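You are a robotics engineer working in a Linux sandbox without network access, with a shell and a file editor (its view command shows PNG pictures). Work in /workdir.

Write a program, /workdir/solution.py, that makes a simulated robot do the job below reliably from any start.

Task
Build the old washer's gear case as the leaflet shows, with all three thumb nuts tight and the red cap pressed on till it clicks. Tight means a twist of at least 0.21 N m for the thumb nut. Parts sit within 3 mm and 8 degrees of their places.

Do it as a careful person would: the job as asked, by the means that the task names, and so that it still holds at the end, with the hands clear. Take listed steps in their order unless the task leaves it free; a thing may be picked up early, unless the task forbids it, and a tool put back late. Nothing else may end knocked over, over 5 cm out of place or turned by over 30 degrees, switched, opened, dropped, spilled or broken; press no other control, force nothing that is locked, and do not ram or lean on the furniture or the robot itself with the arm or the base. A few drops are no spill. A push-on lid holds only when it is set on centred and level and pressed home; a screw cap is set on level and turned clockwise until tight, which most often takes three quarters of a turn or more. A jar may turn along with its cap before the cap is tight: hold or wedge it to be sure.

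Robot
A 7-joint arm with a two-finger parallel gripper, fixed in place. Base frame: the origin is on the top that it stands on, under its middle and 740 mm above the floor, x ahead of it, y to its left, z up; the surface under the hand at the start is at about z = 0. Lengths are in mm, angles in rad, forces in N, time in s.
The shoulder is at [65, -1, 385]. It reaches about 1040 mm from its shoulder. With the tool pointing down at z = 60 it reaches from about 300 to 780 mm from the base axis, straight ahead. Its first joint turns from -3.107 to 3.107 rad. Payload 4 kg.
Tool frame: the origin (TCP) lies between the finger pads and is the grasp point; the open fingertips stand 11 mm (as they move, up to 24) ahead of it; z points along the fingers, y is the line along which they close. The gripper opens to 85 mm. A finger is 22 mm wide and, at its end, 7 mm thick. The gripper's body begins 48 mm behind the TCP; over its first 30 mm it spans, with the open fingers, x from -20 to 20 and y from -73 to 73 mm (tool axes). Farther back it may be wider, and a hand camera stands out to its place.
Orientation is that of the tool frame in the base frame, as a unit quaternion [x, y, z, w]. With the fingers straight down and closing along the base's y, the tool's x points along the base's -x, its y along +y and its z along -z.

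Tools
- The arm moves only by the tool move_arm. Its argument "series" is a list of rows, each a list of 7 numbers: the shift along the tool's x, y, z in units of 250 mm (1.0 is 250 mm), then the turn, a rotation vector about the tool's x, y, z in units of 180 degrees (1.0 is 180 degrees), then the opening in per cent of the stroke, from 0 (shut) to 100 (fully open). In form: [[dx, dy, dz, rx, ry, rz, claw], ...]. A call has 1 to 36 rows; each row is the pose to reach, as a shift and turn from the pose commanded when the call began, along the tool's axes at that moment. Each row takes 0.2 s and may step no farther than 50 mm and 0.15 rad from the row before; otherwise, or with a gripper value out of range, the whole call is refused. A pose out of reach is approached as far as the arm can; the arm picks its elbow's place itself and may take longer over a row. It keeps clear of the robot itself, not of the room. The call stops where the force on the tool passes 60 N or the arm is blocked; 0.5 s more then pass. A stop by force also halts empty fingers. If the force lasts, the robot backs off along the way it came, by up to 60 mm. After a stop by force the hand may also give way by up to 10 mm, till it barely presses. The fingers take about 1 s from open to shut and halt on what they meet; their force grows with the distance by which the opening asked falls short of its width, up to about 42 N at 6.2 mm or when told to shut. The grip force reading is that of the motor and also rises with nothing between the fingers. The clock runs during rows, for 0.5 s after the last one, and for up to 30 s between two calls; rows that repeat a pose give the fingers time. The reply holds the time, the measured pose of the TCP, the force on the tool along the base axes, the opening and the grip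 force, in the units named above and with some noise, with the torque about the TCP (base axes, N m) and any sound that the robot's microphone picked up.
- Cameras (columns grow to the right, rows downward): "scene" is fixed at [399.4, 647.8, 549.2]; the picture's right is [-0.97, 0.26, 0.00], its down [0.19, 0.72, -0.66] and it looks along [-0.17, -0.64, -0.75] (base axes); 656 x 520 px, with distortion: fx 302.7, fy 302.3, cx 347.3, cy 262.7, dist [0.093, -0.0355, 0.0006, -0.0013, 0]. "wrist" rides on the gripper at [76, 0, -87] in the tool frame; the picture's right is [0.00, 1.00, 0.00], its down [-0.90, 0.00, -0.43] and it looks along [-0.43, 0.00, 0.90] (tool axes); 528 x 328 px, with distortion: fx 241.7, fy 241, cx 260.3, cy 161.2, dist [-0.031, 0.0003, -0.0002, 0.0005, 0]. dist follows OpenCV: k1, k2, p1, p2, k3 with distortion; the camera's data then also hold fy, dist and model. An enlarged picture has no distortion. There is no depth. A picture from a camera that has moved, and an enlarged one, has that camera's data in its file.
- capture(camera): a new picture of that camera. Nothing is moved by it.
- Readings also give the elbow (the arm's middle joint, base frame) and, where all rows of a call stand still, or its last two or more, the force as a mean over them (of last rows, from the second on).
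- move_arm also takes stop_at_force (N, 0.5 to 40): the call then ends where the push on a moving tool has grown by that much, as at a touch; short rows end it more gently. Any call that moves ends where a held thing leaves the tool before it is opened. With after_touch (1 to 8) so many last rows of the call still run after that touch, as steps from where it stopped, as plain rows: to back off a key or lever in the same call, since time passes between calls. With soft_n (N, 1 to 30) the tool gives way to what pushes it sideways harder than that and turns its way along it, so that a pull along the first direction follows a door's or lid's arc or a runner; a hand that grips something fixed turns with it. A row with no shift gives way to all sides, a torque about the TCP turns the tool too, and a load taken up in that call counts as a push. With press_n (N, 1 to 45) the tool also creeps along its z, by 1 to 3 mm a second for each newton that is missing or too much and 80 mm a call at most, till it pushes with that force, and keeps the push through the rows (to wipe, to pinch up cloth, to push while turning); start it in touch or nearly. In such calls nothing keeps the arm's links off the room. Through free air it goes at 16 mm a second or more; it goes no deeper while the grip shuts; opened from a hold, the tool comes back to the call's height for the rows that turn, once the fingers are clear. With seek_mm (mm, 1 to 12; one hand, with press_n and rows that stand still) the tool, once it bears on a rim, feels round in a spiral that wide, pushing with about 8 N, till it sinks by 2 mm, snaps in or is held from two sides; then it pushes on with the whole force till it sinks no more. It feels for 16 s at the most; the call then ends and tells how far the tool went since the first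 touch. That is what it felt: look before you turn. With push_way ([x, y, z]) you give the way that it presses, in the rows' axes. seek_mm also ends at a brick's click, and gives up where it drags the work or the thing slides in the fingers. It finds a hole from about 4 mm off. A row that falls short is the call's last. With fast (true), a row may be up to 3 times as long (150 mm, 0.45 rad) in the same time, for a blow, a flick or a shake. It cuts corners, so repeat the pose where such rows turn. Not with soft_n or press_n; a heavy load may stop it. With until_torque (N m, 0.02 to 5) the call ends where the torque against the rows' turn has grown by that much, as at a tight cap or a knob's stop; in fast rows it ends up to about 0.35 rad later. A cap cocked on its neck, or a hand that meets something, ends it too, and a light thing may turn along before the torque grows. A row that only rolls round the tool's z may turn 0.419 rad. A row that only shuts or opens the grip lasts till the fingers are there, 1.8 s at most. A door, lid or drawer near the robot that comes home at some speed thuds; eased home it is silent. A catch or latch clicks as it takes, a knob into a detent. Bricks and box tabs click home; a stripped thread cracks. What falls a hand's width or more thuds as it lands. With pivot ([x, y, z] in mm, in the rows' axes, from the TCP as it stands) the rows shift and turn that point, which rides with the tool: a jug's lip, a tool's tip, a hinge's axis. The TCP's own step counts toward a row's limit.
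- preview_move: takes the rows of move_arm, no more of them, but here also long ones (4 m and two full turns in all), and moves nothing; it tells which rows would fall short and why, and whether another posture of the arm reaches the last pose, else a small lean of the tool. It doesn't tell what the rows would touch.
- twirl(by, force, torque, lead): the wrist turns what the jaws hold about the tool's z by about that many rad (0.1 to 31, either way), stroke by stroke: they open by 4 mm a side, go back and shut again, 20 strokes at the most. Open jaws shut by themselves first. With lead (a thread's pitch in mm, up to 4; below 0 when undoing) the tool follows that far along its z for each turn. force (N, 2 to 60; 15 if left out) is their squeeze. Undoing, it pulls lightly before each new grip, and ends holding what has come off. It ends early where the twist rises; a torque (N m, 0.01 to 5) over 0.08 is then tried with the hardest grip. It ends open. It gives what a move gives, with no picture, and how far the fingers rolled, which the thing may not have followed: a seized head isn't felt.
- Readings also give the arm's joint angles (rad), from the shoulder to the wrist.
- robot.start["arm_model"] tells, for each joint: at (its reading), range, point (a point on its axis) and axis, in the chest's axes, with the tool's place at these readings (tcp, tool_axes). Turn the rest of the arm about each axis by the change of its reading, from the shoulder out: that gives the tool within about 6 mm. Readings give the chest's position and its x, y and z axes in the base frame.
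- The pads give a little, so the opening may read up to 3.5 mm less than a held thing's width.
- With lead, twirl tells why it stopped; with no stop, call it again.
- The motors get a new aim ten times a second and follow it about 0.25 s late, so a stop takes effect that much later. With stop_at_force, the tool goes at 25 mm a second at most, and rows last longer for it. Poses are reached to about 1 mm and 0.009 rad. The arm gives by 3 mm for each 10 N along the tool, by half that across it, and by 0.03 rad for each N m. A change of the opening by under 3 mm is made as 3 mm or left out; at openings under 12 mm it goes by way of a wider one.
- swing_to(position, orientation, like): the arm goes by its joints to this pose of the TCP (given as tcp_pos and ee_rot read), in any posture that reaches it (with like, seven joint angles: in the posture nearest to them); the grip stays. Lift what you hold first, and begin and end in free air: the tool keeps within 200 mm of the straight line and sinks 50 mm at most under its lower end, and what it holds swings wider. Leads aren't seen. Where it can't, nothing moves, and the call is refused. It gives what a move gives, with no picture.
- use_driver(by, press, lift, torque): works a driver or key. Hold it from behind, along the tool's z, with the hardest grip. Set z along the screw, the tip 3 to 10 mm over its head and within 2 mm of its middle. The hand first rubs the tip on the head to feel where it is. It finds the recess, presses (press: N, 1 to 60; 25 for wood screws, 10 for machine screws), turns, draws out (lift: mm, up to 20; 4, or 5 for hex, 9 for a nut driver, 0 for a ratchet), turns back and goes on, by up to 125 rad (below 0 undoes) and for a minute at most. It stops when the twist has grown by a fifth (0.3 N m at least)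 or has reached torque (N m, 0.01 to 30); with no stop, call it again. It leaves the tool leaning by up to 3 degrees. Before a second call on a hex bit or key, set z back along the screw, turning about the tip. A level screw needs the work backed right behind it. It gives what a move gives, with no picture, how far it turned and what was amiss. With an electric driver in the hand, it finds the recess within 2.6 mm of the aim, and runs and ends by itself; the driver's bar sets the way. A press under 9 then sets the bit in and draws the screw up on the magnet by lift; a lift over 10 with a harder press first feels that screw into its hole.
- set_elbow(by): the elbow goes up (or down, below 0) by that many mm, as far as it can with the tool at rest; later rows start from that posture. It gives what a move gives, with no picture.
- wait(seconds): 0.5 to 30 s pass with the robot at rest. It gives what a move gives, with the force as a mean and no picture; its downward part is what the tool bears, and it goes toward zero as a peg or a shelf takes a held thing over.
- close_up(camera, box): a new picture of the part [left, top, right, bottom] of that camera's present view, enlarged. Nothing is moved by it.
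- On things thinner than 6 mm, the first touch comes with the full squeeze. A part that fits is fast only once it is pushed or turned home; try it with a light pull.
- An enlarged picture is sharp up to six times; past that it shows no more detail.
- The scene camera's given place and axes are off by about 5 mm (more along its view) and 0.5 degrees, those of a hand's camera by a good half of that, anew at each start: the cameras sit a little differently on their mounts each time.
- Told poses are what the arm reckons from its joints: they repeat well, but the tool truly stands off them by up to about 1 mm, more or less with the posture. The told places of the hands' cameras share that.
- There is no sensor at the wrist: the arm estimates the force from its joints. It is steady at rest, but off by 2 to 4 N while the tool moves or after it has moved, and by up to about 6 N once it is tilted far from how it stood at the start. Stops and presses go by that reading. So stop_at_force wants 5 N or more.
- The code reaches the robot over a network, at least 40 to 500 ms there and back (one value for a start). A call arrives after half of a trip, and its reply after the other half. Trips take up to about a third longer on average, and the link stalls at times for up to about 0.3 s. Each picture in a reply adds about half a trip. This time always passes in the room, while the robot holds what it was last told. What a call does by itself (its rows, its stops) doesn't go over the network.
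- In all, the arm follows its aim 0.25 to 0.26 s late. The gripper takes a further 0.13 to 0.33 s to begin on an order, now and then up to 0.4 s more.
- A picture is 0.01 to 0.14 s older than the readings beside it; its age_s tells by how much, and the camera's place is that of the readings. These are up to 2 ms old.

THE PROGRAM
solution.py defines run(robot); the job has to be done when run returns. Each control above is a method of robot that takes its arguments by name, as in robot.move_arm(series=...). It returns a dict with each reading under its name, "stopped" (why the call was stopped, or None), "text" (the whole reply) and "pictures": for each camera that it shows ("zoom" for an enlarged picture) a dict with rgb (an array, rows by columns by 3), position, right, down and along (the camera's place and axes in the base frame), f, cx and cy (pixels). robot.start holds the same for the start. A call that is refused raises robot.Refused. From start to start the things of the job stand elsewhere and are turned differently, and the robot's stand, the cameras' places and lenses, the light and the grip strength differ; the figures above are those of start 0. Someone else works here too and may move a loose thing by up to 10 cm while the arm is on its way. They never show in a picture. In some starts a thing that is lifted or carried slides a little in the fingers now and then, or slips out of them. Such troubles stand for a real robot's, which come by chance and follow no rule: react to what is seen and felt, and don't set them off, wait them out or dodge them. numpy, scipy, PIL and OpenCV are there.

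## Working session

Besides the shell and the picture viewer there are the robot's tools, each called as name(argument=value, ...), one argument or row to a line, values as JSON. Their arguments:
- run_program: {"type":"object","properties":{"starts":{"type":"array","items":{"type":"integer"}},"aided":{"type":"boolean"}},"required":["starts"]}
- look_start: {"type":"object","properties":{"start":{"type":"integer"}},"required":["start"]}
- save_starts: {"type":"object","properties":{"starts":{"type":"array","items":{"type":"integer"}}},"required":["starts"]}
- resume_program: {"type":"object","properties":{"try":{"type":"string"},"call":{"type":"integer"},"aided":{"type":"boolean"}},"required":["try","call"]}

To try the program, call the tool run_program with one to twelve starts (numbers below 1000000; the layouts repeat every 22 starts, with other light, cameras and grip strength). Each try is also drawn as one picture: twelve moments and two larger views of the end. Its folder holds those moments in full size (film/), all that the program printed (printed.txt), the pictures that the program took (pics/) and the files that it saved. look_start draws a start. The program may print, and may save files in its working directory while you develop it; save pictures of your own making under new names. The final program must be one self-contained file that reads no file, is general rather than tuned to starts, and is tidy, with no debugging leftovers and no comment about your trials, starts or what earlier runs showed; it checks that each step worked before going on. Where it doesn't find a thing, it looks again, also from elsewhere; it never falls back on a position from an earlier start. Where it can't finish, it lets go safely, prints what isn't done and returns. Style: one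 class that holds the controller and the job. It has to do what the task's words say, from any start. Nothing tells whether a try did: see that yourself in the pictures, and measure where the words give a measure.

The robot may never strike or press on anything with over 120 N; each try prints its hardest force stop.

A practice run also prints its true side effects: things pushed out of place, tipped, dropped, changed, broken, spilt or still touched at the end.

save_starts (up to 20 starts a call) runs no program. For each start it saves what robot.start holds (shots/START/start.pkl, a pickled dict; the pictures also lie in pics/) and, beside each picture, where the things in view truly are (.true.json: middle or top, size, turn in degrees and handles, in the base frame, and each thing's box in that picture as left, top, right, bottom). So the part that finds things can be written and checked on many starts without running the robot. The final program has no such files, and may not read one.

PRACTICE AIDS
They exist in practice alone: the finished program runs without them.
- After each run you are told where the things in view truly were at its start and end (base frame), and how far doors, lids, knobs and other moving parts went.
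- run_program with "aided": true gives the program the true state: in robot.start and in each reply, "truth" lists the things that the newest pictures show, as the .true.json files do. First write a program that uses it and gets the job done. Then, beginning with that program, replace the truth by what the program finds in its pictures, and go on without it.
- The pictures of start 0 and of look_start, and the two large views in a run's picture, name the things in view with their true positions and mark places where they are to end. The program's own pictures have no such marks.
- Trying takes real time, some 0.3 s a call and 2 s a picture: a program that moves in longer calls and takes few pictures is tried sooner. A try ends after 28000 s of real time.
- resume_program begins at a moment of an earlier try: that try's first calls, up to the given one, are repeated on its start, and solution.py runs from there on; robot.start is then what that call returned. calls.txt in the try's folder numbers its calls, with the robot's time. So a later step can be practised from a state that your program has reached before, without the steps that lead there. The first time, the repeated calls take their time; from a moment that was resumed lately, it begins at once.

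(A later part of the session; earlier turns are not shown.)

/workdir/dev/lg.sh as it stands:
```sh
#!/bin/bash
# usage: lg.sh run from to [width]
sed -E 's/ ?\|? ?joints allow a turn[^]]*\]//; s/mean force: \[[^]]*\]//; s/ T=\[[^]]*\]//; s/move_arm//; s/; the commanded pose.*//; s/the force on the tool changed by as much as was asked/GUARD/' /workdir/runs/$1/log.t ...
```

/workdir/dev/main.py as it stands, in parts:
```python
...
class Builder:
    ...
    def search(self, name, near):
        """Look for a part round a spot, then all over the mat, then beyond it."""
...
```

```bash
cd /workdir && cat > dev/lt.sh <<'EOF'
#!/bin/bash
# like lg.sh, with the z torque
sed -E 's/ ?\|? ?joints allow a turn[^]]*\]//; s/mean force: \[[^]]*\]//; s/ T=\[[^,]*,[^,]*, ([^]]*)\]/ Tz=\1/; s/move_arm//; s/; the commanded pose.*//; s/the force on the tool changed by as much as was asked/GUARD/; s/<[a-z_]* / /; s/ r=[0-9]*//; s/ F=\[[^,]*,[^,]*, ([^]]*)\]/ Fz=\1/' /workdir/runs/$1/log.txt | awk -v a=$2 -v b=$3 '/^#/{n=substr($1,2)+0} n>=a && n<=b' | grep -v close_up | cut -c1-${4:-200}
EOF
chmod +x dev/lt.sh; dev/lt.sh 012_start0 268 403 210
```

```text
   fit height_on cover [349.99, 345.47, 59.85] axis [-0.026, 0.003] head 30.1 score 0.56 tint [1.0, 0.69] d=[-0.2, 0.7, 0.4]
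  -> height_on 0.3711467611522892
== install 14 nut at call 268 t=396 real=1525
#269 t=402 [11] travel  p=[585.7, 471.1, 79.9] Fz=1.9 Tz=0.06 gap=40.5 gf=0.0 j7=1.45 
#270 t=403 [1] pick  p=[584.8, 471.2, 75.8] Fz=1.3 Tz=0.14 gap=40.5 gf=0.1 j7=1.45 
   fit pick nut [585.32, 472.02, 8.01] axis [0.0, 0.0] head 0.0 score 0.65 tint [0.72, 0.0] d=[0.5, 0.9, 0.5]
#272 t=405 [1] pick  p=[585.2, 471.9, 53.6] Fz=1.1 Tz=-0.01 gap=40.5 gf=0.1 j7=1.45 
#273 t=406 [4] pick {'stop_at_force': 10} p=[585.4, 471.4, 36.4] Fz=1.6 Tz=0.28 gap=40.5 gf=0.1 j7=1.45 
#274 t=408 [1] grip  p=[585.2, 471.7, 36.5] Fz=1.9 Tz=0.3 gap=27.6 gf=41.2 j7=1.45 
  -> pick None
#275 t=411 [10] travel  p=[411.7, 374.8, 157.5] Fz=2.4 Tz=0.02 gap=27.6 gf=41.8 j7=0.77 
   fit sight nut [411.94, 374.67, 128.34] axis [0.001, 0.004] head -37.5 score 0.66 tint [0.98, 0.39] d=[0.3, -0.1, -0.1]
   fit sight pin tip [412.06, 380.48, 75.48] axis [0.0, 0.0] head 0.0 score 0.65 tint [1.0, 1.0] d=[0.4, 0.2, 0.0]
  -> sight [412.06, 380.48, 81.48]
#277 t=412 [1] start_on  p=[411.6, 381.1, 117.8] Fz=1.6 Tz=0.0 gap=27.6 gf=41.8 j7=0.76 
#278 t=413 [1] start_on  p=[411.8, 380.5, 112.3] Fz=2.1 Tz=0.15 gap=27.6 gf=42.2 j7=0.76 
#279 t=415 [3] start_on  p=[411.6, 380.7, 105.7] Fz=1.3 Tz=0.14 gap=27.6 gf=41.9 j7=0.76 
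  -> start_on True
#280 t=416 [4] slide_down {'stop_at_force': 9} p=[411.9, 380.8, 100.8] Fz=2.6 Tz=0.16 gap=27.6 gf=42.1 j7=0.76 stopped in row 4: GUARD
#281 t=418 [3] slide_down {'stop_at_force': 9} p=[412.0, 380.8, 100.8] Fz=3.1 Tz=0.15 gap=27.6 gf=41.7 j7=0.76 stopped in row 3: GUARD
  -> slide_down False
#282 t=419 [1] let_go  p=[412.0, 380.8, 100.8] Fz=2.5 Tz=0.13 gap=27.6 gf=41.9 j7=0.76 
#283 t=420 [1] grip  p=[411.9, 380.7, 100.8] Fz=2.1 Tz=0.13 gap=33.6 gf=0.0 j7=0.76 
  -> put_on None
#284 t=422 [2] withdraw  p=[411.6, 380.6, 152.8] Fz=0.1 Tz=0.0 gap=33.6 gf=0.0 j7=0.75 
   fit height_on nut [412.04, 381.38, 72.62] axis [0.0, -0.009] head 0.0 score 0.67 tint [0.86, 0.46] d=[0.4, 1.1, 8.1]
  -> height_on 6.027540658181167
#286 t=426 [14] screw_down  p=[411.6, 380.2, 151.4] Fz=0.9 Tz=0.11 gap=36.5 gf=0.0 j7=2.13 
#287 t=427 [2] screw_down  p=[411.1, 379.7, 98.9] Fz=0.4 Tz=0.17 gap=36.5 gf=0.0 j7=2.09 
#288 t=428 [1] grip  p=[411.2, 380.3, 99.2] Fz=1.8 Tz=0.13 gap=27.2 gf=19.9 j7=2.09 
#289 t=430 [1] screw_down  p=[411.2, 380.3, 99.2] Fz=4.1 Tz=0.15 gap=27.2 gf=19.9 j7=2.10 
#290 t=433 [9] roll {'until_torque': 0.15} p=[412.5, 380.7, 98.4] Fz=1.5 Tz=0.15 gap=27.2 gf=40.3 j7=-0.43 
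#291 t=434 [1] grip  p=[412.2, 380.3, 98.1] Fz=1.6 Tz=0.13 gap=35.9 gf=0.0 j7=-0.43 
#292 t=438 [9] roll  p=[412.1, 381.1, 97.6] Fz=1.0 Tz=0.1 gap=35.9 gf=0.1 j7=2.09 
#293 t=439 [1] screw_down  p=[412.2, 380.7, 98.8] Fz=1.1 Tz=0.11 gap=35.9 gf=0.1 j7=2.09 
#294 t=441 [1] grip  p=[412.3, 380.6, 99.0] Fz=0.8 Tz=0.08 gap=27.6 gf=19.9 j7=2.09 
#295 t=442 [1] screw_down  p=[412.3, 380.6, 98.9] Fz=5.3 Tz=0.11 gap=27.6 gf=19.6 j7=2.09 
#296 t=445 [9] roll {'until_torque': 0.15} p=[412.1, 380.9, 98.3] Fz=3.6 Tz=0.22 gap=27.6 gf=19.6 j7=-0.43 
#297 t=447 [1] grip  p=[411.7, 380.4, 97.2] Fz=1.2 Tz=-0.01 gap=36.9 gf=0.1 j7=-0.43 
#298 t=450 [9] roll  p=[412.3, 380.2, 97.5] Fz=1.0 Tz=-0.03 gap=36.9 gf=0.0 j7=2.10 
#299 t=451 [1] screw_down  p=[412.2, 380.4, 98.5] Fz=0.9 Tz=0.04 gap=36.9 gf=0.2 j7=2.09 
#300 t=453 [1] grip  p=[411.6, 380.6, 98.4] Fz=0.4 Tz=-0.04 gap=27.9 gf=19.9 j7=2.09 
#301 t=454 [1] screw_down  p=[411.6, 380.6, 98.3] Fz=4.3 Tz=-0.01 gap=27.9 gf=19.9 j7=2.09 
#302 t=456 [9] roll {'until_torque': 0.15} p=[411.9, 380.9, 98.1] Fz=1.5 Tz=-0.03 gap=27.9 gf=19.8 j7=1.19 stopped in row 4: the torque grew by the amount asked
#303 t=458 [1] grip  p=[411.9, 380.9, 98.1] Fz=1.0 Tz=-0.08 gap=35.9 gf=0.1 j7=1.19 
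#304 t=460 [4] tighten  p=[412.1, 380.4, 93.7] Fz=1.7 Tz=0.0 gap=35.9 gf=0.0 j7=1.50 
#305 t=461 [1] roll  p=[410.8, 380.4, 93.2] Fz=0.6 Tz=0.03 gap=35.9 gf=0.0 j7=1.43 
#306 t=463 [1] grip  p=[412.0, 380.6, 93.3] Fz=1.8 Tz=-0.01 gap=27.2 gf=42.1 j7=1.43 
#307 t=464 [1] roll  p=[412.0, 380.6, 93.3] Fz=1.4 Tz=0.02 gap=27.2 gf=42.1 j7=1.38 
#308 t=465 [1] roll  p=[412.0, 380.5, 93.3] Fz=1.6 Tz=-0.1 gap=27.2 gf=41.4 j7=1.34 
#309 t=466 [1] roll  p=[412.0, 380.5, 93.3] Fz=2.2 Tz=0.18 gap=27.2 gf=41.8 j7=1.29 
#310 t=467 [1] roll  p=[412.0, 380.6, 93.3] Fz=1.5 Tz=0.09 gap=27.2 gf=41.7 j7=1.25 
#311 t=468 [1] roll  p=[412.0, 380.6, 93.2] Fz=0.9 Tz=-0.04 gap=27.2 gf=41.5 j7=1.23 
#312 t=469 [1] roll  p=[412.0, 380.6, 93.2] Fz=2.4 Tz=0.11 gap=27.2 gf=41.6 j7=1.18 
#313 t=470 [1] roll  p=[412.0, 380.6, 93.2] Fz=1.7 Tz=0.06 gap=27.2 gf=42.2 j7=1.14 
#314 t=471 [1] roll  p=[412.0, 380.5, 93.1] Fz=3.1 Tz=-0.03 gap=27.2 gf=42.2 j7=1.09 
#315 t=472 [1] roll  p=[412.0, 380.5, 93.1] Fz=1.7 Tz=0.13 gap=27.2 gf=41.6 j7=1.04 
#316 t=473 [1] roll  p=[412.0, 380.5, 93.1] Fz=1.6 Tz=0.03 gap=27.2 gf=41.2 j7=1.00 
#317 t=474 [1] roll  p=[412.0, 380.5, 93.0] Fz=1.2 Tz=0.06 gap=27.2 gf=42.2 j7=0.96 
#318 t=475 [1] roll  p=[412.0, 380.5, 93.0] Fz=1.2 Tz=0.09 gap=27.2 gf=41.8 j7=0.91 
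#319 t=476 [1] roll  p=[412.0, 380.5, 93.0] Fz=1.5 Tz=0.04 gap=27.2 gf=41.6 j7=0.86 
#320 t=477 [1] roll  p=[412.0, 380.5, 93.0] Fz=1.8 Tz=0.08 gap=27.2 gf=41.6 j7=0.82 
#321 t=478 [1] roll  p=[411.9, 380.5, 93.0] Fz=2.6 Tz=0.12 gap=27.2 gf=42.0 j7=0.78 
#322 t=479 [1] roll  p=[411.9, 380.5, 93.0] Fz=1.0 Tz=0.03 gap=27.2 gf=41.4 j7=0.73 
#323 t=480 [1] grip  p=[412.0, 380.5, 92.9] Fz=0.9 Tz=0.01 gap=35.9 gf=0.1 j7=0.73 
#324 t=481 [1] roll  p=[412.1, 380.4, 92.8] Fz=1.0 Tz=0.05 gap=35.9 gf=0.0 j7=0.65 
#325 t=489 twirl[0] tighten {'by': 1.5, 'torque': 0.26} p=[411.7, 380.8, 93.5] Fz=1.4 Tz=0.05 gap=40.9 gf=0.1 j7=-0.58 fingers rolled: 1.501 | strokes: 2
  -> tighten True
  -> screw_down True
#326 t=490 [2] withdraw  p=[411.4, 380.4, 151.9] Fz=1.3 Tz=-0.06 gap=40.9 gf=0.1 j7=-0.63 
   fit height_on nut [412.11, 380.69, 71.11] axis [-0.001, 0.004] head 0.0 score 0.54 tint [0.93, 0.65] d=[0.5, 0.4, 6.6]
  -> height_on 5.795104132726365
#328 t=492 [1] withdraw  p=[412.0, 381.5, 150.0] Fz=1.0 Tz=0.07 gap=40.9 gf=0.0 j7=-0.63 
  -> recover None
#329 t=497 [22] screw_down  p=[412.3, 379.3, 150.8] Fz=1.4 Tz=-0.03 gap=35.9 gf=0.0 j7=1.56 
#330 t=499 [5] screw_down  p=[411.2, 380.4, 150.7] Fz=2.5 Tz=0.0 gap=35.9 gf=0.0 j7=2.06 
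#331 t=500 [2] screw_down  p=[411.6, 379.8, 99.2] Fz=1.1 Tz=0.21 gap=35.9 gf=0.1 j7=2.02 
#332 t=502 [1] grip  p=[411.5, 380.5, 99.4] Fz=2.0 Tz=0.02 gap=27.9 gf=20.1 j7=2.02 
#333 t=503 [1] screw_down  p=[411.5, 380.5, 99.4] Fz=4.4 Tz=0.0 gap=27.9 gf=20.1 j7=2.02 
#334 t=505 [9] roll {'until_torque': 0.15} p=[411.6, 380.8, 99.3] Fz=2.8 Tz=0.06 gap=27.9 gf=20.1 j7=1.65 stopped in row 2: the torque grew by the amount asked
#335 t=506 [1] grip  p=[411.6, 380.8, 99.3] Fz=2.0 Tz=0.08 gap=35.9 gf=0.0 j7=1.65 
#336 t=507 [2] tighten  p=[411.3, 380.8, 92.8] Fz=1.4 Tz=0.37 gap=35.9 gf=0.1 j7=1.47 
#337 t=508 [1] roll  p=[412.0, 380.5, 93.9] Fz=1.8 Tz=0.09 gap=35.9 gf=0.1 j7=1.39 
#338 t=510 [1] grip  p=[412.1, 380.6, 93.4] Fz=1.5 Tz=0.13 gap=27.6 gf=41.6 j7=1.39 
#339 t=511 [1] roll  p=[412.1, 380.6, 93.4] Fz=0.7 Tz=0.11 gap=27.6 gf=41.4 j7=1.35 
#340 t=512 [1] roll  p=[412.1, 380.6, 93.4] Fz=0.7 Tz=0.12 gap=27.6 gf=41.5 j7=1.30 
#341 t=513 [1] roll  p=[412.1, 380.7, 93.4] Fz=0.7 Tz=0.08 gap=27.6 gf=41.6 j7=1.26 
#342 t=514 [1] roll  p=[412.1, 380.7, 93.4] Fz=2.2 Tz=0.26 gap=27.6 gf=42.0 j7=1.21 
#343 t=515 [1] roll  p=[412.1, 380.7, 93.4] Fz=2.9 Tz=0.1 gap=27.6 gf=41.9 j7=1.16 
#344 t=516 [1] roll  p=[412.1, 380.7, 93.4] Fz=1.4 Tz=0.27 gap=27.6 gf=41.4 j7=1.12 
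#345 t=517 [1] roll  p=[412.1, 380.7, 93.4] Fz=1.3 Tz=0.15 gap=27.6 gf=41.9 j7=1.08 
#346 t=518 [1] roll  p=[412.1, 380.7, 93.3] Fz=0.5 Tz=0.17 gap=27.6 gf=42.1 j7=1.03 
#347 t=519 [1] roll  p=[412.1, 380.7, 93.3] Fz=1.8 Tz=0.03 gap=27.6 gf=42.0 j7=0.98 
#348 t=520 [1] roll  p=[412.1, 380.7, 93.3] Fz=0.8 Tz=0.01 gap=27.6 gf=42.3 j7=0.94 
#349 t=521 [1] roll  p=[412.1, 380.7, 93.3] Fz=2.2 Tz=0.01 gap=27.6 gf=41.8 j7=0.89 
#350 t=522 [1] roll  p=[412.2, 380.7, 93.3] Fz=1.1 Tz=0.05 gap=27.6 gf=41.9 j7=0.85 
#351 t=523 [1] roll  p=[412.2, 380.7, 93.3] Fz=1.8 Tz=0.1 gap=27.6 gf=41.5 j7=0.81 
#352 t=524 [1] roll  p=[412.2, 380.7, 93.3] Fz=1.7 Tz=0.21 gap=27.6 gf=41.3 j7=0.76 
#353 t=525 [1] roll  p=[412.2, 380.7, 93.3] Fz=2.3 Tz=0.15 gap=27.6 gf=41.6 j7=0.71 
#354 t=526 [1] roll  p=[412.2, 380.7, 93.3] Fz=1.4 Tz=0.08 gap=27.6 gf=41.9 j7=0.67 
#355 t=527 [1] grip  p=[412.2, 380.6, 93.2] Fz=1.5 Tz=0.07 gap=35.9 gf=0.0 j7=0.67 
#356 t=528 [1] roll  p=[411.9, 380.2, 93.0] Fz=2.3 Tz=0.14 gap=35.9 gf=0.0 j7=0.59 
#357 t=536 twirl[0] tighten {'by': 1.5, 'torque': 0.26} p=[411.7, 380.7, 93.3] Fz=1.6 Tz=0.01 gap=41.2 gf=0.1 j7=-0.63 fingers rolled: 1.501 | strokes: 2
  -> tighten True
  -> screw_down True
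#358 t=538 [2] withdraw  p=[411.9, 380.6, 151.7] Fz=1.5 Tz=0.0 gap=41.2 gf=0.1 j7=-0.66 
   fit height_on nut [412.51, 380.81, 70.39] axis [-0.008, -0.019] head -0.0 score 0.53 tint [0.85, 0.65] d=[0.9, 0.5, 5.9]
  -> height_on 4.315829423973284
#360 t=539 [1] withdraw  p=[411.9, 380.4, 151.3] Fz=1.8 Tz=-0.01 gap=41.2 gf=0.1 j7=-0.66 
  -> recover None
#361 t=545 [22] screw_down  p=[411.9, 380.6, 150.6] Fz=1.3 Tz=0.04 gap=36.5 gf=0.1 j7=1.53 
#362 t=546 [5] screw_down  p=[411.7, 380.9, 150.5] Fz=0.6 Tz=0.08 gap=36.5 gf=0.0 j7=2.04 
#363 t=548 [2] screw_down  p=[411.0, 380.4, 97.2] Fz=2.2 Tz=0.11 gap=36.5 gf=0.1 j7=2.00 
#364 t=549 [1] grip  p=[410.9, 380.2, 97.6] Fz=2.2 Tz=0.07 gap=27.6 gf=19.8 j7=1.99 
#365 t=550 [1] screw_down  p=[410.9, 380.2, 97.6] Fz=4.3 Tz=0.11 gap=27.6 gf=19.5 j7=2.00 
#366 t=554 [9] roll {'until_torque': 0.15} p=[412.9, 380.7, 96.9] Fz=4.1 Tz=0.01 gap=27.2 gf=40.0 j7=-0.64 
#367 t=556 [1] grip  p=[411.8, 380.6, 95.9] Fz=1.2 Tz=0.08 gap=35.9 gf=0.1 j7=-0.64 
#368 t=559 [9] roll  p=[412.1, 379.8, 96.2] Fz=0.1 Tz=0.09 gap=35.9 gf=0.1 j7=1.93 
#369 t=560 [1] screw_down  p=[411.7, 379.9, 97.3] Fz=1.6 Tz=0.04 gap=35.9 gf=0.1 j7=1.93 
#370 t=561 [1] grip  p=[411.6, 380.2, 97.2] Fz=1.2 Tz=0.15 gap=27.6 gf=20.0 j7=1.93 
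#371 t=562 [1] screw_down  p=[411.5, 380.2, 97.2] Fz=4.9 Tz=0.17 gap=27.6 gf=18.9 j7=1.92 
#372 t=566 [9] roll {'until_torque': 0.15} p=[412.5, 380.7, 96.7] Fz=5.1 Tz=0.12 gap=27.6 gf=19.2 j7=-0.63 
#373 t=567 [1] grip  p=[411.7, 380.1, 95.0] Fz=2.5 Tz=0.12 gap=36.9 gf=0.0 j7=-0.63 
#374 t=572 [9] roll  p=[410.7, 380.8, 95.1] Fz=0.2 Tz=0.06 gap=36.9 gf=0.2 j7=1.92 
#375 t=573 [1] screw_down  p=[410.9, 380.8, 95.4] Fz=0.1 Tz=0.05 gap=36.9 gf=0.1 j7=1.92 
#376 t=574 [1] grip  p=[411.1, 380.0, 96.4] Fz=3.7 Tz=-0.04 gap=27.9 gf=20.3 j7=1.93 
#377 t=575 [1] screw_down  p=[411.1, 380.0, 96.4] Fz=3.8 Tz=-0.02 gap=27.9 gf=20.5 j7=1.93 
#378 t=577 [9] roll {'until_torque': 0.15} p=[411.1, 381.2, 96.4] Fz=2.0 Tz=0.12 gap=27.9 gf=19.9 j7=1.47 stopped in row 3: the torque grew by the amount asked
#379 t=580 [1] grip  p=[412.1, 380.6, 96.5] Fz=0.4 Tz=0.09 gap=35.9 gf=0.0 j7=1.47 
#380 t=581 [1] tighten  p=[412.6, 380.1, 93.7] Fz=1.9 Tz=0.09 gap=35.9 gf=0.1 j7=1.43 
#381 t=582 [1] roll  p=[412.6, 379.9, 93.4] Fz=1.5 Tz=0.15 gap=35.9 gf=0.1 j7=1.36 
#382 t=583 [1] grip  p=[412.7, 380.0, 93.6] Fz=1.9 Tz=0.1 gap=27.6 gf=41.6 j7=1.35 
#383 t=584 [1] roll  p=[412.7, 379.9, 93.6] Fz=1.4 Tz=0.07 gap=27.6 gf=41.3 j7=1.31 
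#384 t=585 [1] roll  p=[412.6, 379.9, 93.6] Fz=-0.1 Tz=0.14 gap=27.6 gf=41.7 j7=1.27 
#385 t=586 [1] roll  p=[412.6, 379.9, 93.6] Fz=1.8 Tz=0.18 gap=27.6 gf=41.9 j7=1.22 
#386 t=587 [1] roll  p=[412.6, 379.9, 93.5] Fz=1.7 Tz=0.14 gap=27.6 gf=41.7 j7=1.18 
#387 t=588 [1] roll  p=[412.5, 379.8, 93.5] Fz=0.8 Tz=0.16 gap=27.6 gf=42.1 j7=1.13 
#388 t=589 [1] roll  p=[412.5, 379.8, 93.5] Fz=0.8 Tz=0.09 gap=27.6 gf=41.7 j7=1.09 
#389 t=590 [1] roll  p=[412.4, 379.8, 93.5] Fz=0.8 Tz=0.12 gap=27.6 gf=41.8 j7=1.04 
#390 t=591 [1] roll  p=[412.4, 379.8, 93.5] Fz=2.7 Tz=-0.07 gap=27.6 gf=41.3 j7=0.99 
#391 t=592 [1] roll  p=[412.4, 379.8, 93.5] Fz=1.2 Tz=0.19 gap=27.6 gf=41.9 j7=0.95 
#392 t=593 [1] roll  p=[412.3, 379.8, 93.5] Fz=1.9 Tz=0.14 gap=27.6 gf=41.1 j7=0.90 
#393 t=594 [1] roll  p=[412.3, 379.8, 93.5] Fz=1.3 Tz=0.09 gap=27.2 gf=41.7 j7=0.86 
#394 t=595 [1] roll  p=[412.2, 379.8, 93.4] Fz=0.8 Tz=0.05 gap=27.2 gf=41.9 j7=0.81 
#395 t=596 [1] roll  p=[412.2, 379.8, 93.4] Fz=1.5 Tz=0.02 gap=27.2 gf=41.8 j7=0.77 
#396 t=597 [1] roll  p=[412.2, 379.8, 93.4] Fz=1.6 Tz=0.12 gap=27.2 gf=41.7 j7=0.72 
#397 t=599 [1] roll  p=[412.1, 379.8, 93.4] Fz=1.5 Tz=0.06 gap=27.2 gf=42.2 j7=0.68 
#398 t=600 [1] roll  p=[412.1, 379.8, 93.4] Fz=0.8 Tz=0.09 gap=27.2 gf=41.2 j7=0.63 
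#399 t=602 [1] grip  p=[412.3, 379.8, 93.5] Fz=1.8 Tz=0.22 gap=35.9 gf=0.1 j7=0.63 
#400 t=603 [1] roll  p=[412.3, 379.7, 93.4] Fz=0.7 Tz=0.16 gap=35.9 gf=0.0 j7=0.55 
#401 t=611 twirl[0] tighten {'by': 1.5, 'torque': 0.26} p=[411.7, 380.7, 93.7] Fz=1.8 Tz=0.12 gap=40.9 gf=0.1 j7=-0.65 fingers rolled: 1.501 | strokes: 2
  -> tighten True
  -> screw_down True
#402 t=612 [2] withdraw  p=[411.4, 381.1, 151.7] Fz=2.0 Tz=-0.13 gap=40.9 gf=0.0 j7=-0.68 
   fit height_on nut [412.78, 380.31, 68.69] axis [-0.015, -0.005] head -0.0 score 0.54 tint [0.88, 0.65] d=[1.1, 0.0, 4.2]
  -> height_on 1.9434063496342588
== install 15 nut at call 403 t=612 real=3055
```

```bash
cd /workdir && python - <<'EOF'
import re
for s in range(4):
    print('--- start',s); out=''; 
    for l in open(f'runs/012_start{s}/log.txt'):
        if l.startswith('== install') and 'nut' in l: print(l.strip())
        if 'roll<tighten' in l:
            out+=' '+re.search(r'T=\[[^,]*,[^,]*, ([^]]*)\]',l).group(1)+('!' if 'heard' in l else '')
        if 'grip<tighten' in l: out+=' |gf'+re.search(r'gf=([0-9.]*)',l).group(1)[:2]
        if ' twirl' in l: tw=re.sub(r'joints allow[^]]*\]','',l.split('j7=')[1]).strip(); n=l.split()[0]
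        if 'fit height_on nut' in l:
            z=float(re.search(r'\[[^,]*,[^,]*, ([^]]*)\]',l).group(1))
            if out and z<67.5: print(out,'\n   ',n,tw[:200])
            print('  z',z, l.split('nut')[1][:20]); out=''
        if 'heard' in l: print('HEARD',l[:40],l.split('heard')[1][:60].strip())
EOF
```

```text
--- start 0
== install 14 nut at call 268 t=396 real=1525
  z 72.62  [412.04, 381.38, 72
  z 71.11  [412.11, 380.69, 71
  z 70.39  [412.51, 380.81, 70
  z 68.69  [412.78, 380.31, 68
== install 15 nut at call 403 t=612 real=3055
  z 72.57  [289.45, 381.23, 72
  z 70.8  [288.95, 380.11, 70
 0.11 |gf41 0.06 0.13 0.11 0.07 0.13 0.13 0.13 -0.03 0.01 0.2 0.1 0.21 0.05 0.19 -0.02 0.06 |gf0. -0.04 
    #528 -0.76 fingers rolled: 1.501 | strokes: 2
  z 65.79  [288.51, 380.45, 65
== install 16 nut at call 530 t=821 real=4352
  z 72.68  [350.55, 274.3, 72.
  z 70.25  [351.35, 273.46, 70
 0.03 |gf42 0.21 0.16 0.09 0.09 0.01 0.2 -0.02 0.02 0.04 0.11 0.08 0.1 0.16 0.03 0.15 0.19 |gf0. 0.0 
    #661 -0.49 fingers rolled: 1.501 | strokes: 2
  z 66.15  [351.33, 273.85, 66
HEARD #785 t=1195 r=16 move_arm[2] press<insta : snap
--- start 1
== install 14 nut at call 270 t=341 real=1217
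  z 72.75  [412.16, 381.17, 72
  z 70.52  [412.38, 381.02, 70
  z 68.9  [412.03, 380.67, 68
 0.02 |gf32 0.07 0.08 -0.01 0.13 -0.02 0.02 0.03 0.11 0.09 0.14 0.03 0.03 0.11 0.01 0.12 0.07 |gf0. -0.01 
    #415 -0.64 fingers rolled: 1.501 | strokes: 2
  z 66.45  [411.78, 380.5, 66.
== install 15 nut at call 417 t=552 real=2877
  z 73.6  [288.72, 381.3, 73.
  z 72.31  [288.49, 380.73, 72
  z 70.49  [288.94, 380.36, 70
  z 69.68  [288.58, 380.24, 69
 0.09 |gf32 0.03 -0.03 0.0 0.04 0.22 0.13 0.1 -0.05 0.02 0.12 0.0 0.02 0.01 0.1 0.0 0.04 |gf0. 0.13 
    #594 -0.76 fingers rolled: 1.501 | strokes: 2
  z 65.29  [288.81, 380.15, 65
== install 16 nut at call 596 t=804 real=4889
  z 72.41  [350.4, 274.1, 72.4
  z 71.17  [351.3, 273.92, 71.
  z 69.71  [350.49, 274.07, 69
 0.07 |gf32 0.02 0.0 0.13 0.03 0.15 0.08 0.08 0.07 0.1 0.04 0.12 0.1 0.12 0.14 -0.03 0.11 |gf0. 0.05 
    #741 -0.48 fingers rolled: 1.501 | strokes: 2
  z 66.5  [350.56, 273.87, 66
HEARD #804 t=1085 r=18 move_arm[2] press<insta : snap
--- start 2
== install 14 nut at call 269 t=384 real=1391
  z 73.53  [412.33, 380.93, 73
  z 73.6  [413.17, 380.61, 73
  z 71.66  [412.46, 380.75, 71
  z 67.51  [412.47, 380.54, 67
== install 15 nut at call 416 t=617 real=3014
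  z 74.1  [289.21, 381.17, 74
 -0.07 |gf30 0.09 0.08 0.14 0.04 0.17 0.34 0.38 0.26 0.34 0.32 0.35 0.36 0.29 0.27 0.16 0.17 |gf0. -0.05 
    #521 0.26 fingers rolled: 0.035 | strokes: 2 | stopped: the twist at the wrist rose to the torque asked for
  z 65.96  [289.04, 380.8, 65.
== install 16 nut at call 523 t=811 real=4309
  z 73.6  [350.55, 273.96, 73
  z 72.29  [350.95, 273.86, 72
  z 71.87  [351.26, 273.83, 71
  z 69.31  [350.37, 273.92, 69
 0.07 |gf31 0.11 0.12 0.05 0.09 0.11 0.01 0.05 0.03 0.12 0.05 0.01 0.07 -0.02 -0.12 0.01 0.05 |gf0. 0.04 
    #700 -0.49 fingers rolled: 1.501 | strokes: 2
  z 66.44  [350.85, 273.65, 66
HEARD #760 t=1167 r=20 move_arm[3] put_on<inst : snap
--- start 3
== install 14 nut at call 268 t=372 real=1467
  z 73.53  [412.53, 381.47, 73
  z 70.7  [412.75, 380.25, 70
  z 69.34  [412.67, 380.56, 69
  z 68.01  [412.74, 380.09, 68
== install 15 nut at call 410 t=589 real=3089
  z 73.44  [289.6, 381.24, 73.
  z 73.22  [290.26, 380.21, 73
  z 68.15  [289.17, 380.5, 68.
 0.13 |gf39 0.14 0.17 0.08 0.07 -0.03 0.09 0.14 0.11 0.0 -0.04 0.01 -0.03 0.06 0.04 -0.06 0.05 |gf0. -0.05 
    #549 -0.79 fingers rolled: 1.501 | strokes: 2
  z 67.36  [289.34, 380.39, 67
== install 16 nut at call 551 t=800 real=4539
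  z 73.48  [350.92, 274.62, 73
  z 73.59  [351.84, 273.42, 73
  z 71.48  [352.08, 273.67, 71
 0.1 |gf39 0.08 0.28 -0.02 0.07 0.1 0.1 0.05 0.08 0.11 0.05 0.06 0.16 -0.01 0.15 0.33 0.06 |gf0. 0.16 
    #696 -0.51 fingers rolled: 1.501 | strokes: 2
  z 67.1  [351.05, 273.41, 67
HEARD #758 t=1104 r=17 move_arm[4] press<insta : snap
```

```bash
cd /workdir && dev/lt.sh 012_start3 738 785 210; grep -h "heard" runs/012_start*/log.txt | wc -l
```

```text
   fit height_on pulley [351.03, 344.38, 90.7] axis [0.004, 0.01] head 30.1 score 0.75 tint [1.0, 0.88] d=[0.7, -0.5, -0.1]
  -> height_on 0.8619300250254867
== install 19 cap at call 738 t=1080 real=6583
#739 t=1083 [8] travel  p=[491.1, 262.9, 115.8] Fz=1.3 Tz=0.15 gap=33.6 gf=0.1 j7=0.78 
#740 t=1084 [1] pick  p=[491.0, 263.9, 77.7] Fz=0.9 Tz=0.1 gap=33.6 gf=0.1 j7=0.76 
   fit pick cap [490.61, 264.72, 8.02] axis [0.0, 0.0] head 0.0 score 0.77 tint [0.97, 0.0] d=[-0.1, 0.8, 0.2]
#742 t=1086 [1] pick  p=[490.1, 264.8, 53.8] Fz=1.3 Tz=0.07 gap=33.6 gf=0.1 j7=0.75 
#743 t=1087 [4] pick {'stop_at_force': 10} p=[490.4, 264.5, 35.7] Fz=0.7 Tz=0.23 gap=33.6 gf=0.0 j7=0.74 
#744 t=1089 [1] grip  p=[490.5, 264.5, 36.1] Fz=1.0 Tz=0.06 gap=22.1 gf=39.2 j7=0.74 
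  -> pick None
#745 t=1091 [9] travel  p=[350.3, 331.9, 158.7] Fz=0.3 Tz=0.17 gap=22.1 gf=39.7 j7=0.49 
   fit sight cap [350.66, 332.08, 130.43] axis [0.0, 0.0] head -0.0 score 0.66 tint [0.48, 0.04] d=[0.4, 0.1, 0.0]
   fit sight sun tip [351.09, 344.98, 110.78] axis [0.0, 0.0] head 0.0 score 0.56 tint [0.78, 1.0] d=[0.7, 0.1, 0.0]
  -> sight [351.09, 344.98, 116.78]
#747 t=1092 [1] start_on  p=[351.0, 344.6, 151.2] Fz=0.9 Tz=0.0 gap=22.1 gf=40.1 j7=0.48 
#748 t=1094 [1] start_on  p=[350.8, 344.6, 147.4] Fz=1.3 Tz=0.27 gap=22.1 gf=40.0 j7=0.48 
#749 t=1095 [3] start_on  p=[351.2, 345.0, 140.8] Fz=0.8 Tz=0.16 gap=22.1 gf=39.9 j7=0.48 
  -> start_on True
#750 t=1096 [3] put_on  p=[351.5, 345.0, 136.5] Fz=6.8 Tz=0.28 gap=22.1 gf=39.9 j7=0.47 
#751 t=1097 [1] let_go  p=[351.5, 345.0, 136.6] Fz=4.9 Tz=0.28 gap=22.1 gf=40.0 j7=0.47 
#752 t=1098 [1] grip  p=[351.2, 344.7, 135.4] Fz=1.9 Tz=0.12 gap=26.9 gf=0.1 j7=0.47 
  -> put_on None
#753 t=1099 [1] withdraw  p=[350.9, 345.2, 152.7] Fz=0.1 Tz=-0.03 gap=26.9 gf=0.0 j7=0.48 
   fit height_on cap [351.7, 345.15, 108.54] axis [-0.002, -0.002] head 30.1 score 0.77 tint [0.96, 0.0] d=[1.3, 0.2, 1.8]
  -> height_on 1.4195264456921137
#755 t=1100 [1] press  p=[351.1, 345.1, 152.6] Fz=0.1 Tz=-0.02 gap=26.9 gf=0.1 j7=0.48 
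#756 t=1102 [1] grip  p=[350.4, 345.2, 152.6] Fz=0.1 Tz=-0.06 gap=0.0 gf=32.0 j7=0.47 
#757 t=1103 [1] press  p=[350.3, 345.3, 151.5] Fz=0.2 Tz=0.06 gap=0.0 gf=31.5 j7=0.47 
#758 t=1104 [4] press  p=[350.8, 345.2, 147.4] Fz=16.8 Tz=0.05 gap=0.0 gf=29.6 j7=0.47 heard: snap
#759 t=1106 [2] press  p=[351.2, 345.4, 147.4] Fz=26.1 Tz=0.05 gap=0.0 gf=29.8 j7=0.47 
#760 t=1107 [2] press  p=[351.2, 346.0, 147.3] Fz=36.5 Tz=0.05 gap=0.0 gf=29.9 j7=0.47 
#761 t=1108 [1] press  p=[351.1, 346.0, 147.2] Fz=44.2 Tz=0.05 gap=0.0 gf=30.0 j7=0.46 
#762 t=1108 [1] press  p=[350.0, 345.0, 151.3] Fz=0.5 Tz=0.11 gap=0.0 gf=32.1 j7=0.47 
  -> press False
#763 t=1109 [1] withdraw  p=[350.1, 344.8, 153.3] Fz=0.9 Tz=-0.04 gap=0.0 gf=31.9 j7=0.48 
   fit height_on cap [351.53, 345.35, 107.22] axis [-0.001, -0.003] head 30.1 score 0.79 tint [0.93, 0.0] d=[1.2, 0.4, 0.4]
  -> height_on -0.21348864172966842
#765 t=1111 [1] withdraw  p=[350.1, 344.9, 153.1] Fz=1.0 Tz=-0.04 gap=0.0 gf=31.5 j7=0.48 
  -> recover None
#766 t=1112 [1] press  p=[350.5, 344.8, 152.9] Fz=1.6 Tz=0.01 gap=0.0 gf=31.4 j7=0.48 
#767 t=1113 [1] grip  p=[350.5, 344.9, 152.9] Fz=1.5 Tz=0.01 gap=0.0 gf=32.0 j7=0.48 
#768 t=1114 [1] press  p=[350.8, 345.1, 149.3] Fz=1.2 Tz=0.08 gap=0.0 gf=32.2 j7=0.48 
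#769 t=1115 [3] press  p=[351.3, 345.3, 147.4] Fz=16.2 Tz=-0.04 gap=0.0 gf=30.4 j7=0.47 
#770 t=1116 [2] press  p=[351.7, 345.7, 147.5] Fz=26.2 Tz=-0.03 gap=0.0 gf=30.1 j7=0.47 
#771 t=1117 [2] press  p=[352.0, 346.0, 147.4] Fz=36.0 Tz=-0.03 gap=0.0 gf=30.2 j7=0.47 
#772 t=1118 [1] press  p=[352.1, 346.1, 147.3] Fz=44.3 Tz=-0.04 gap=0.0 gf=29.9 j7=0.47 
#773 t=1119 [1] press  p=[350.4, 345.2, 151.4] Fz=0.5 Tz=-0.02 gap=0.0 gf=31.7 j7=0.48 
  -> press False
#774 t=1120 [1] withdraw  p=[350.2, 344.6, 152.5] Fz=1.6 Tz=-0.07 gap=0.0 gf=31.7 j7=0.47 
   fit height_on cap [351.33, 345.59, 107.17] axis [0.002, -0.002] head 30.1 score 0.83 tint [0.93, 0.0] d=[1.0, 0.7, 0.4]
  -> height_on -0.6552985378197747
#776 t=1121 [1] withdraw  p=[350.2, 344.7, 152.5] Fz=1.5 Tz=-0.06 gap=0.0 gf=32.3 j7=0.47 
  -> recover None
#777 t=1122 [1] press  p=[350.2, 344.6, 153.7] Fz=1.6 Tz=0.14 gap=0.0 gf=31.7 j7=0.48 
#778 t=1123 [1] grip  p=[350.1, 344.6, 153.6] Fz=1.6 Tz=0.14 gap=0.0 gf=31.9 j7=0.48 
#779 t=1124 [1] press  p=[350.5, 345.5, 149.4] Fz=2.2 Tz=0.2 gap=0.0 gf=32.4 j7=0.47 
#780 t=1125 [3] press  p=[351.2, 345.8, 147.5] Fz=16.8 Tz=0.11 gap=0.0 gf=30.0 j7=0.47 
#781 t=1126 [2] press  p=[352.1, 346.3, 147.6] Fz=26.8 Tz=0.14 gap=0.0 gf=30.1 j7=0.47 
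#782 t=1128 [2] press  p=[352.4, 346.7, 147.5] Fz=37.2 Tz=0.14 gap=0.0 gf=29.7 j7=0.47 
#783 t=1128 [1] press  p=[352.5, 346.8, 147.4] Fz=45.1 Tz=0.14 gap=0.0 gf=30.2 j7=0.47 
#784 t=1129 [1] press  p=[350.6, 345.0, 151.7] Fz=0.0 Tz=0.04 gap=0.0 gf=32.2 j7=0.47 
  -> press False
#785 t=1130 [1] withdraw  p=[350.3, 344.8, 152.7] Fz=-0.3 Tz=0.02 gap=0.0 gf=32.1 j7=0.47 
4
```

```bash
cd /workdir && grep -h "fit pick planet\|fit pick cap\|fit pick sun\|fit pick seal\|fit pick pulley\|fit pick ring\|fit pick cover" runs/012_start*/log.txt | sed -E 's/axis.*head/h/' | sort -k3,3 -s | cut -c12-130; dev/lt.sh 012_start0 663 700 210
```

```text
 cap [490.29, 264.39, 7.49] h 0.0 score 0.88 tint [0.96, 0.0] d=[0.1, -0.2, 0.0]
 cap [490.25, 264.72, 7.57] h 0.0 score 0.82 tint [0.96, 0.0] d=[-0.3, -0.5, -0.1]
 cap [497.68, 254.56, -21.94] h 0.0 score 0.05 tint [0.0, 0.0] d=[6.7, -9.8, -30.0]
 cap [433.48, 282.81, 8.51] h 0.0 score 0.87 tint [0.95, 0.0] d=[-0.3, 0.8, 0.4]
 cap [490.61, 264.72, 8.02] h 0.0 score 0.77 tint [0.97, 0.0] d=[-0.1, 0.8, 0.2]
 cover [160.62, 315.08, 7.6] h 30.0 score 0.72 tint [0.99, 0.27] d=[0.7, -0.1, 0.1]
 cover [160.02, 315.17, 7.4] h 30.2 score 0.78 tint [1.0, 0.27] d=[-0.1, 0.2, -0.3]
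 cover [160.34, 314.88, 8.23] h 30.1 score 0.75 tint [0.99, 0.27] d=[-0.0, -0.4, 0.1]
 cover [160.47, 315.29, 7.65] h 30.1 score 0.77 tint [1.0, 0.27] d=[-0.2, 0.2, -0.1]
 planet [153.75, 465.14, 7.83] h 0.0 score 0.53 tint [0.7, 0.0] d=[0.5, 0.7, 0.3]
 planet [216.06, 471.34, 11.59] h 0.0 score 0.23 tint [0.4, 0.29] d=[0.9, 6.9, 4.1]
 planet [216.04, 468.83, 6.79] h 0.0 score 0.23 tint [0.4, 0.32] d=[1.1, 4.0, -0.7]
 planet [215.79, 465.11, 7.99] h 0.0 score 0.50 tint [0.56, 0.0] d=[0.6, -0.1, 0.5]
 planet [29.89, 465.4, 8.33] h 0.0 score 0.52 tint [0.63, 0.0] d=[0.6, 1.1, 0.8]
 planet [91.59, 465.36, 8.16] h 0.0 score 0.52 tint [0.67, 0.0] d=[0.5, 0.5, 0.7]
 planet [215.16, 464.98, 8.15] h 0.0 score 0.58 tint [0.73, 0.0] d=[0.5, 1.0, 0.5]
 planet [153.16, 465.08, 8.0] h 0.0 score 0.57 tint [0.7, 0.0] d=[0.4, 0.8, 0.3]
 planet [29.17, 464.97, 8.18] h 0.0 score 0.58 tint [0.7, 0.0] d=[0.1, 1.1, 0.5]
 planet [91.34, 471.84, 13.53] h 0.0 score 0.23 tint [0.52, 0.29] d=[0.6, 7.8, 5.8]
 planet [91.15, 465.24, 8.29] h 0.0 score 0.58 tint [0.68, 0.0] d=[0.1, 0.3, 0.6]
 planet [215.21, 465.07, 8.61] h 0.0 score 0.54 tint [0.71, 0.0] d=[-0.4, 1.3, 0.5]
 planet [153.13, 465.04, 8.71] h 0.0 score 0.57 tint [0.69, 0.0] d=[-0.1, 0.5, 0.6]
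 planet [90.84, 465.27, 8.81] h 0.0 score 0.56 tint [0.69, 0.0] d=[-0.2, 1.0, 0.7]
 planet [29.05, 465.3, 8.7] h 0.0 score 0.54 tint [0.69, 0.0] d=[-0.0, 1.1, 0.6]
 planet [215.6, 465.23, 8.55] h 0.0 score 0.57 tint [0.69, 0.0] d=[0.4, 0.4, 0.8]
 planet [153.44, 465.22, 8.25] h 0.0 score 0.53 tint [0.69, 0.0] d=[0.2, 0.6, 0.5]
 planet [91.41, 465.15, 8.52] h 0.0 score 0.51 tint [0.69, 0.0] d=[0.0, 0.8, 0.7]
 planet [29.85, 470.1, 9.87] h 0.0 score 0.21 tint [0.46, 0.32] d=[0.4, 5.9, 2.1]
 planet [29.45, 465.22, 8.79] h 0.0 score 0.54 tint [0.65, 0.0] d=[-0.6, 0.4, 1.0]
 pulley [28.86, 345.25, 7.58] h 0.0 score 0.74 tint [1.0, 0.0] d=[0.7, 0.9, 0.1]
 pulley [28.08, 345.14, 7.72] h 0.0 score 0.81 tint [1.0, 0.0] d=[-0.1, 1.1, 0.0]
 pulley [27.92, 345.32, 8.38] h 0.0 score 0.76 tint [1.0, 0.0] d=[-0.7, 1.0, 0.3]
 pulley [28.61, 345.25, 8.06] h 0.0 score 0.76 tint [1.0, 0.04] d=[-0.8, 0.8, 0.3]
 ring [615.28, 297.82, 7.49] h 0.0 score 0.68 tint [0.95, 0.18] d=[0.1, 0.4, 0.0]
 ring [615.19, 298.39, 8.12] h 0.0 score 0.54 tint [1.0, 0.11] d=[0.2, 0.6, 0.4]
 ring [615.57, 297.73, 8.74] h 0.0 score 0.70 tint [0.91, 0.21] d=[-1.2, 0.4, 0.7]
 ring [615.47, 298.39, 8.39] h 0.0 score 0.59 tint [0.99, 0.25] d=[-0.4, 1.0, 0.6]
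 seal [25.51, 270.18, 15.19] h 0.0 score 0.58 tint [0.98, 0.0] d=[2.0, 4.5, 7.7]
 seal [25.06, 270.16, 15.36] h 0.0 score 0.62 tint [0.98, 0.0] d=[1.3, 4.6, 7.7]
 seal [24.7, 270.11, 15.87] h 0.0 score 0.59 tint [0.99, 0.0] d=[0.3, 4.3, 7.8]
 seal [25.56, 270.16, 15.47] h 0.0 score 0.57 tint [0.98, 0.0] d=[1.6, 4.3, 7.7]
 sun [485.62, 338.74, 5.67] h 0.0 score 0.48 tint [0.82, 0.18] d=[0.6, -0.5, -1.8]
 sun [485.14, 338.31, 5.15] h 0.0 score 0.51 tint [0.87, 0.04] d=[-0.1, -1.1, -2.5]
 sun [485.39, 338.82, 6.76] h 0.0 score 0.53 tint [0.67, 0.0] d=[-0.4, -1.2, -1.3]
 sun [485.58, 339.31, 6.85] h 0.0 score 0.51 tint [0.86, 0.07] d=[-0.5, 0.1, -0.9]
   fit height_on nut [351.33, 273.85, 66.15] axis [-0.016, 0.001] head 0.0 score 0.51 tint [0.95, 0.35] d=[1.1, 0.1, 1.7]
  -> height_on -0.5148967555417769
== install 17 seal at call 663 t=1042 real=6045
#664 t=1048 [22] travel  p=[37.7, 265.4, 80.0] Fz=1.1 Tz=0.15 gap=41.6 gf=0.0 j7=-0.14 
#665 t=1049 [2] travel  p=[22.7, 265.3, 80.3] Fz=1.3 Tz=0.21 gap=41.6 gf=0.1 j7=-0.13 
#666 t=1050 [1] pick  p=[23.1, 265.2, 75.4] Fz=0.3 Tz=0.21 gap=41.6 gf=0.1 j7=-0.13 
   fit pick seal [25.51, 270.18, 15.19] axis [0.0, 0.0] head 0.0 score 0.58 tint [0.98, 0.0] d=[2.0, 4.5, 7.7]
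#668 t=1052 [1] pick  p=[25.8, 270.4, 54.9] Fz=1.8 Tz=0.25 gap=41.6 gf=0.1 j7=-0.12 
#669 t=1053 [3] pick {'stop_at_force': 10} p=[25.1, 270.0, 40.4] Fz=1.3 Tz=0.23 gap=41.6 gf=0.0 j7=-0.13 
#670 t=1055 [1] grip  p=[25.1, 269.7, 40.7] Fz=1.7 Tz=0.25 gap=30.0 gf=41.6 j7=-0.13 
  -> pick None
#671 t=1058 [13] travel  p=[350.5, 325.7, 156.9] Fz=1.0 Tz=0.21 gap=30.0 gf=42.3 j7=0.52 
   fit sight seal [350.09, 328.38, 133.15] axis [0.001, 0.007] head -0.0 score 0.56 tint [0.84, 0.0] d=[-0.4, 2.2, 1.8]
   fit sight sun tip [350.22, 345.0, 110.48] axis [0.0, 0.0] head 0.0 score 0.57 tint [1.0, 1.0] d=[0.0, 0.2, 0.0]
  -> sight [350.22, 345.0, 116.48]
#673 t=1060 [1] start_on  p=[350.0, 342.6, 147.2] Fz=2.1 Tz=0.03 gap=30.0 gf=41.5 j7=0.50 
#674 t=1061 [1] start_on  p=[350.4, 342.5, 142.2] Fz=1.0 Tz=0.16 gap=30.0 gf=41.5 j7=0.49 
#675 t=1062 [3] start_on  p=[350.8, 343.1, 140.8] Fz=11.1 Tz=0.3 gap=30.0 gf=41.8 j7=0.50 
  -> start_on False
#676 t=1064 [3] travel  p=[350.6, 324.0, 154.7] Fz=1.8 Tz=-0.09 gap=30.0 gf=41.5 j7=0.53 
   fit sight seal [350.84, 326.6, 130.79] axis [-0.0, 0.002] head 0.1 score 0.57 tint [0.83, 0.0] d=[0.6, -0.2, -0.2]
   fit sight sun tip [350.39, 345.09, 110.48] axis [0.0, 0.0] head 0.0 score 0.64 tint [1.0, 1.0] d=[0.2, 0.3, 0.0]
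  -> sight [350.39, 345.09, 116.48]
#678 t=1066 [1] start_on  p=[350.0, 342.0, 147.6] Fz=1.8 Tz=-0.04 gap=30.0 gf=40.9 j7=0.50 
#679 t=1066 [1] start_on  p=[350.3, 342.5, 142.0] Fz=1.0 Tz=0.2 gap=30.0 gf=42.3 j7=0.50 
#680 t=1068 [3] start_on  p=[351.0, 343.6, 140.9] Fz=11.0 Tz=0.11 gap=30.0 gf=41.4 j7=0.50 
  -> start_on False
#681 t=1069 [3] travel  p=[349.8, 324.8, 154.1] Fz=1.3 Tz=-0.05 gap=30.0 gf=42.0 j7=0.52 
   fit sight seal [349.89, 327.49, 130.33] axis [0.004, -0.002] head -0.2 score 0.57 tint [0.83, 0.0] d=[-0.1, -0.0, 0.1]
   fit sight sun tip [350.45, 344.98, 110.48] axis [0.0, 0.0] head 0.0 score 0.62 tint [1.0, 1.0] d=[0.3, 0.2, 0.0]
  -> sight [350.45, 344.98, 116.48]
#683 t=1071 [1] start_on  p=[351.0, 343.5, 147.2] Fz=0.6 Tz=0.11 gap=30.0 gf=41.6 j7=0.50 
#684 t=1072 [1] start_on  p=[350.3, 344.1, 142.4] Fz=1.9 Tz=0.15 gap=30.0 gf=41.6 j7=0.49 
#685 t=1073 [3] start_on  p=[350.5, 344.3, 139.2] Fz=8.2 Tz=0.14 gap=30.0 gf=41.4 j7=0.49 
  -> start_on False
#686 t=1075 [3] travel  p=[349.7, 324.5, 154.3] Fz=1.2 Tz=0.12 gap=30.0 gf=41.6 j7=0.54 
   fit sight seal [349.68, 327.12, 130.46] axis [0.004, -0.001] head -0.2 score 0.56 tint [0.83, 0.0] d=[-0.1, -0.1, -0.1]
   fit sight sun tip [350.47, 344.96, 110.48] axis [0.0, 0.0] head 0.0 score 0.62 tint [1.0, 1.0] d=[0.3, 0.2, 0.0]
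  -> sight [350.47, 344.96, 116.48]
#688 t=1076 [1] start_on  p=[351.1, 340.9, 147.1] Fz=1.0 Tz=0.01 gap=30.0 gf=42.1 j7=0.52 
#689 t=1078 [1] start_on  p=[350.0, 342.1, 142.9] Fz=0.9 Tz=0.04 gap=30.0 gf=41.9 j7=0.51 
#690 t=1079 [3] start_on  p=[350.7, 342.8, 140.8] Fz=9.4 Tz=0.26 gap=30.0 gf=41.9 j7=0.52 
  -> start_on False
#691 t=1080 [3] travel  p=[350.0, 324.2, 154.4] Fz=1.8 Tz=0.22 gap=30.0 gf=41.9 j7=0.54 
   fit sight seal [350.36, 326.91, 130.32] axis [0.003, -0.004] head -0.2 score 0.58 tint [0.86, 0.0] d=[0.3, 0.1, -0.2]
   fit sight sun tip [350.76, 345.19, 110.48] axis [0.0, 0.0] head 0.0 score 0.61 tint [1.0, 1.0] d=[0.6, 0.4, 0.0]
  -> sight [350.76, 345.19, 116.48]
#693 t=1082 [1] start_on  p=[349.0, 342.1, 147.1] Fz=1.4 Tz=0.04 gap=30.0 gf=42.0 j7=0.51 
#694 t=1083 [1] start_on  p=[349.1, 342.3, 142.5] Fz=1.9 Tz=0.28 gap=30.0 gf=42.1 j7=0.51 
#695 t=1084 [3] start_on  p=[350.1, 343.8, 140.6] Fz=9.9 Tz=0.27 gap=30.0 gf=41.2 j7=0.51 
  -> start_on False
#696 t=1086 [3] travel  p=[350.1, 325.4, 154.7] Fz=0.8 Tz=0.02 gap=30.0 gf=41.6 j7=0.53 
   fit sight seal [350.24, 327.94, 130.78] axis [0.003, -0.005] head -0.2 score 0.56 tint [0.8, 0.0] d=[-0.2, -0.2, 0.2]
   fit sight sun tip [350.4, 345.06, 110.48] axis [0.0, 0.0] head 0.0 score 0.59 tint [1.0, 1.0] d=[0.2, 0.3, 0.0]
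  -> sight [350.4, 345.06, 116.48]
#698 t=1087 [1] start_on  p=[352.2, 342.9, 147.3] Fz=1.2 Tz=0.19 gap=30.0 gf=42.0 j7=0.52 
#699 t=1088 [1] start_on  p=[351.8, 343.0, 142.6] Fz=3.1 Tz=0.24 gap=30.0 gf=41.6 j7=0.51 
#700 t=1090 [3] start_on  p=[351.2, 343.2, 140.8] Fz=11.6 Tz=0.19 gap=30.0 gf=41.6 j7=0.51 
  -> start_on False
```

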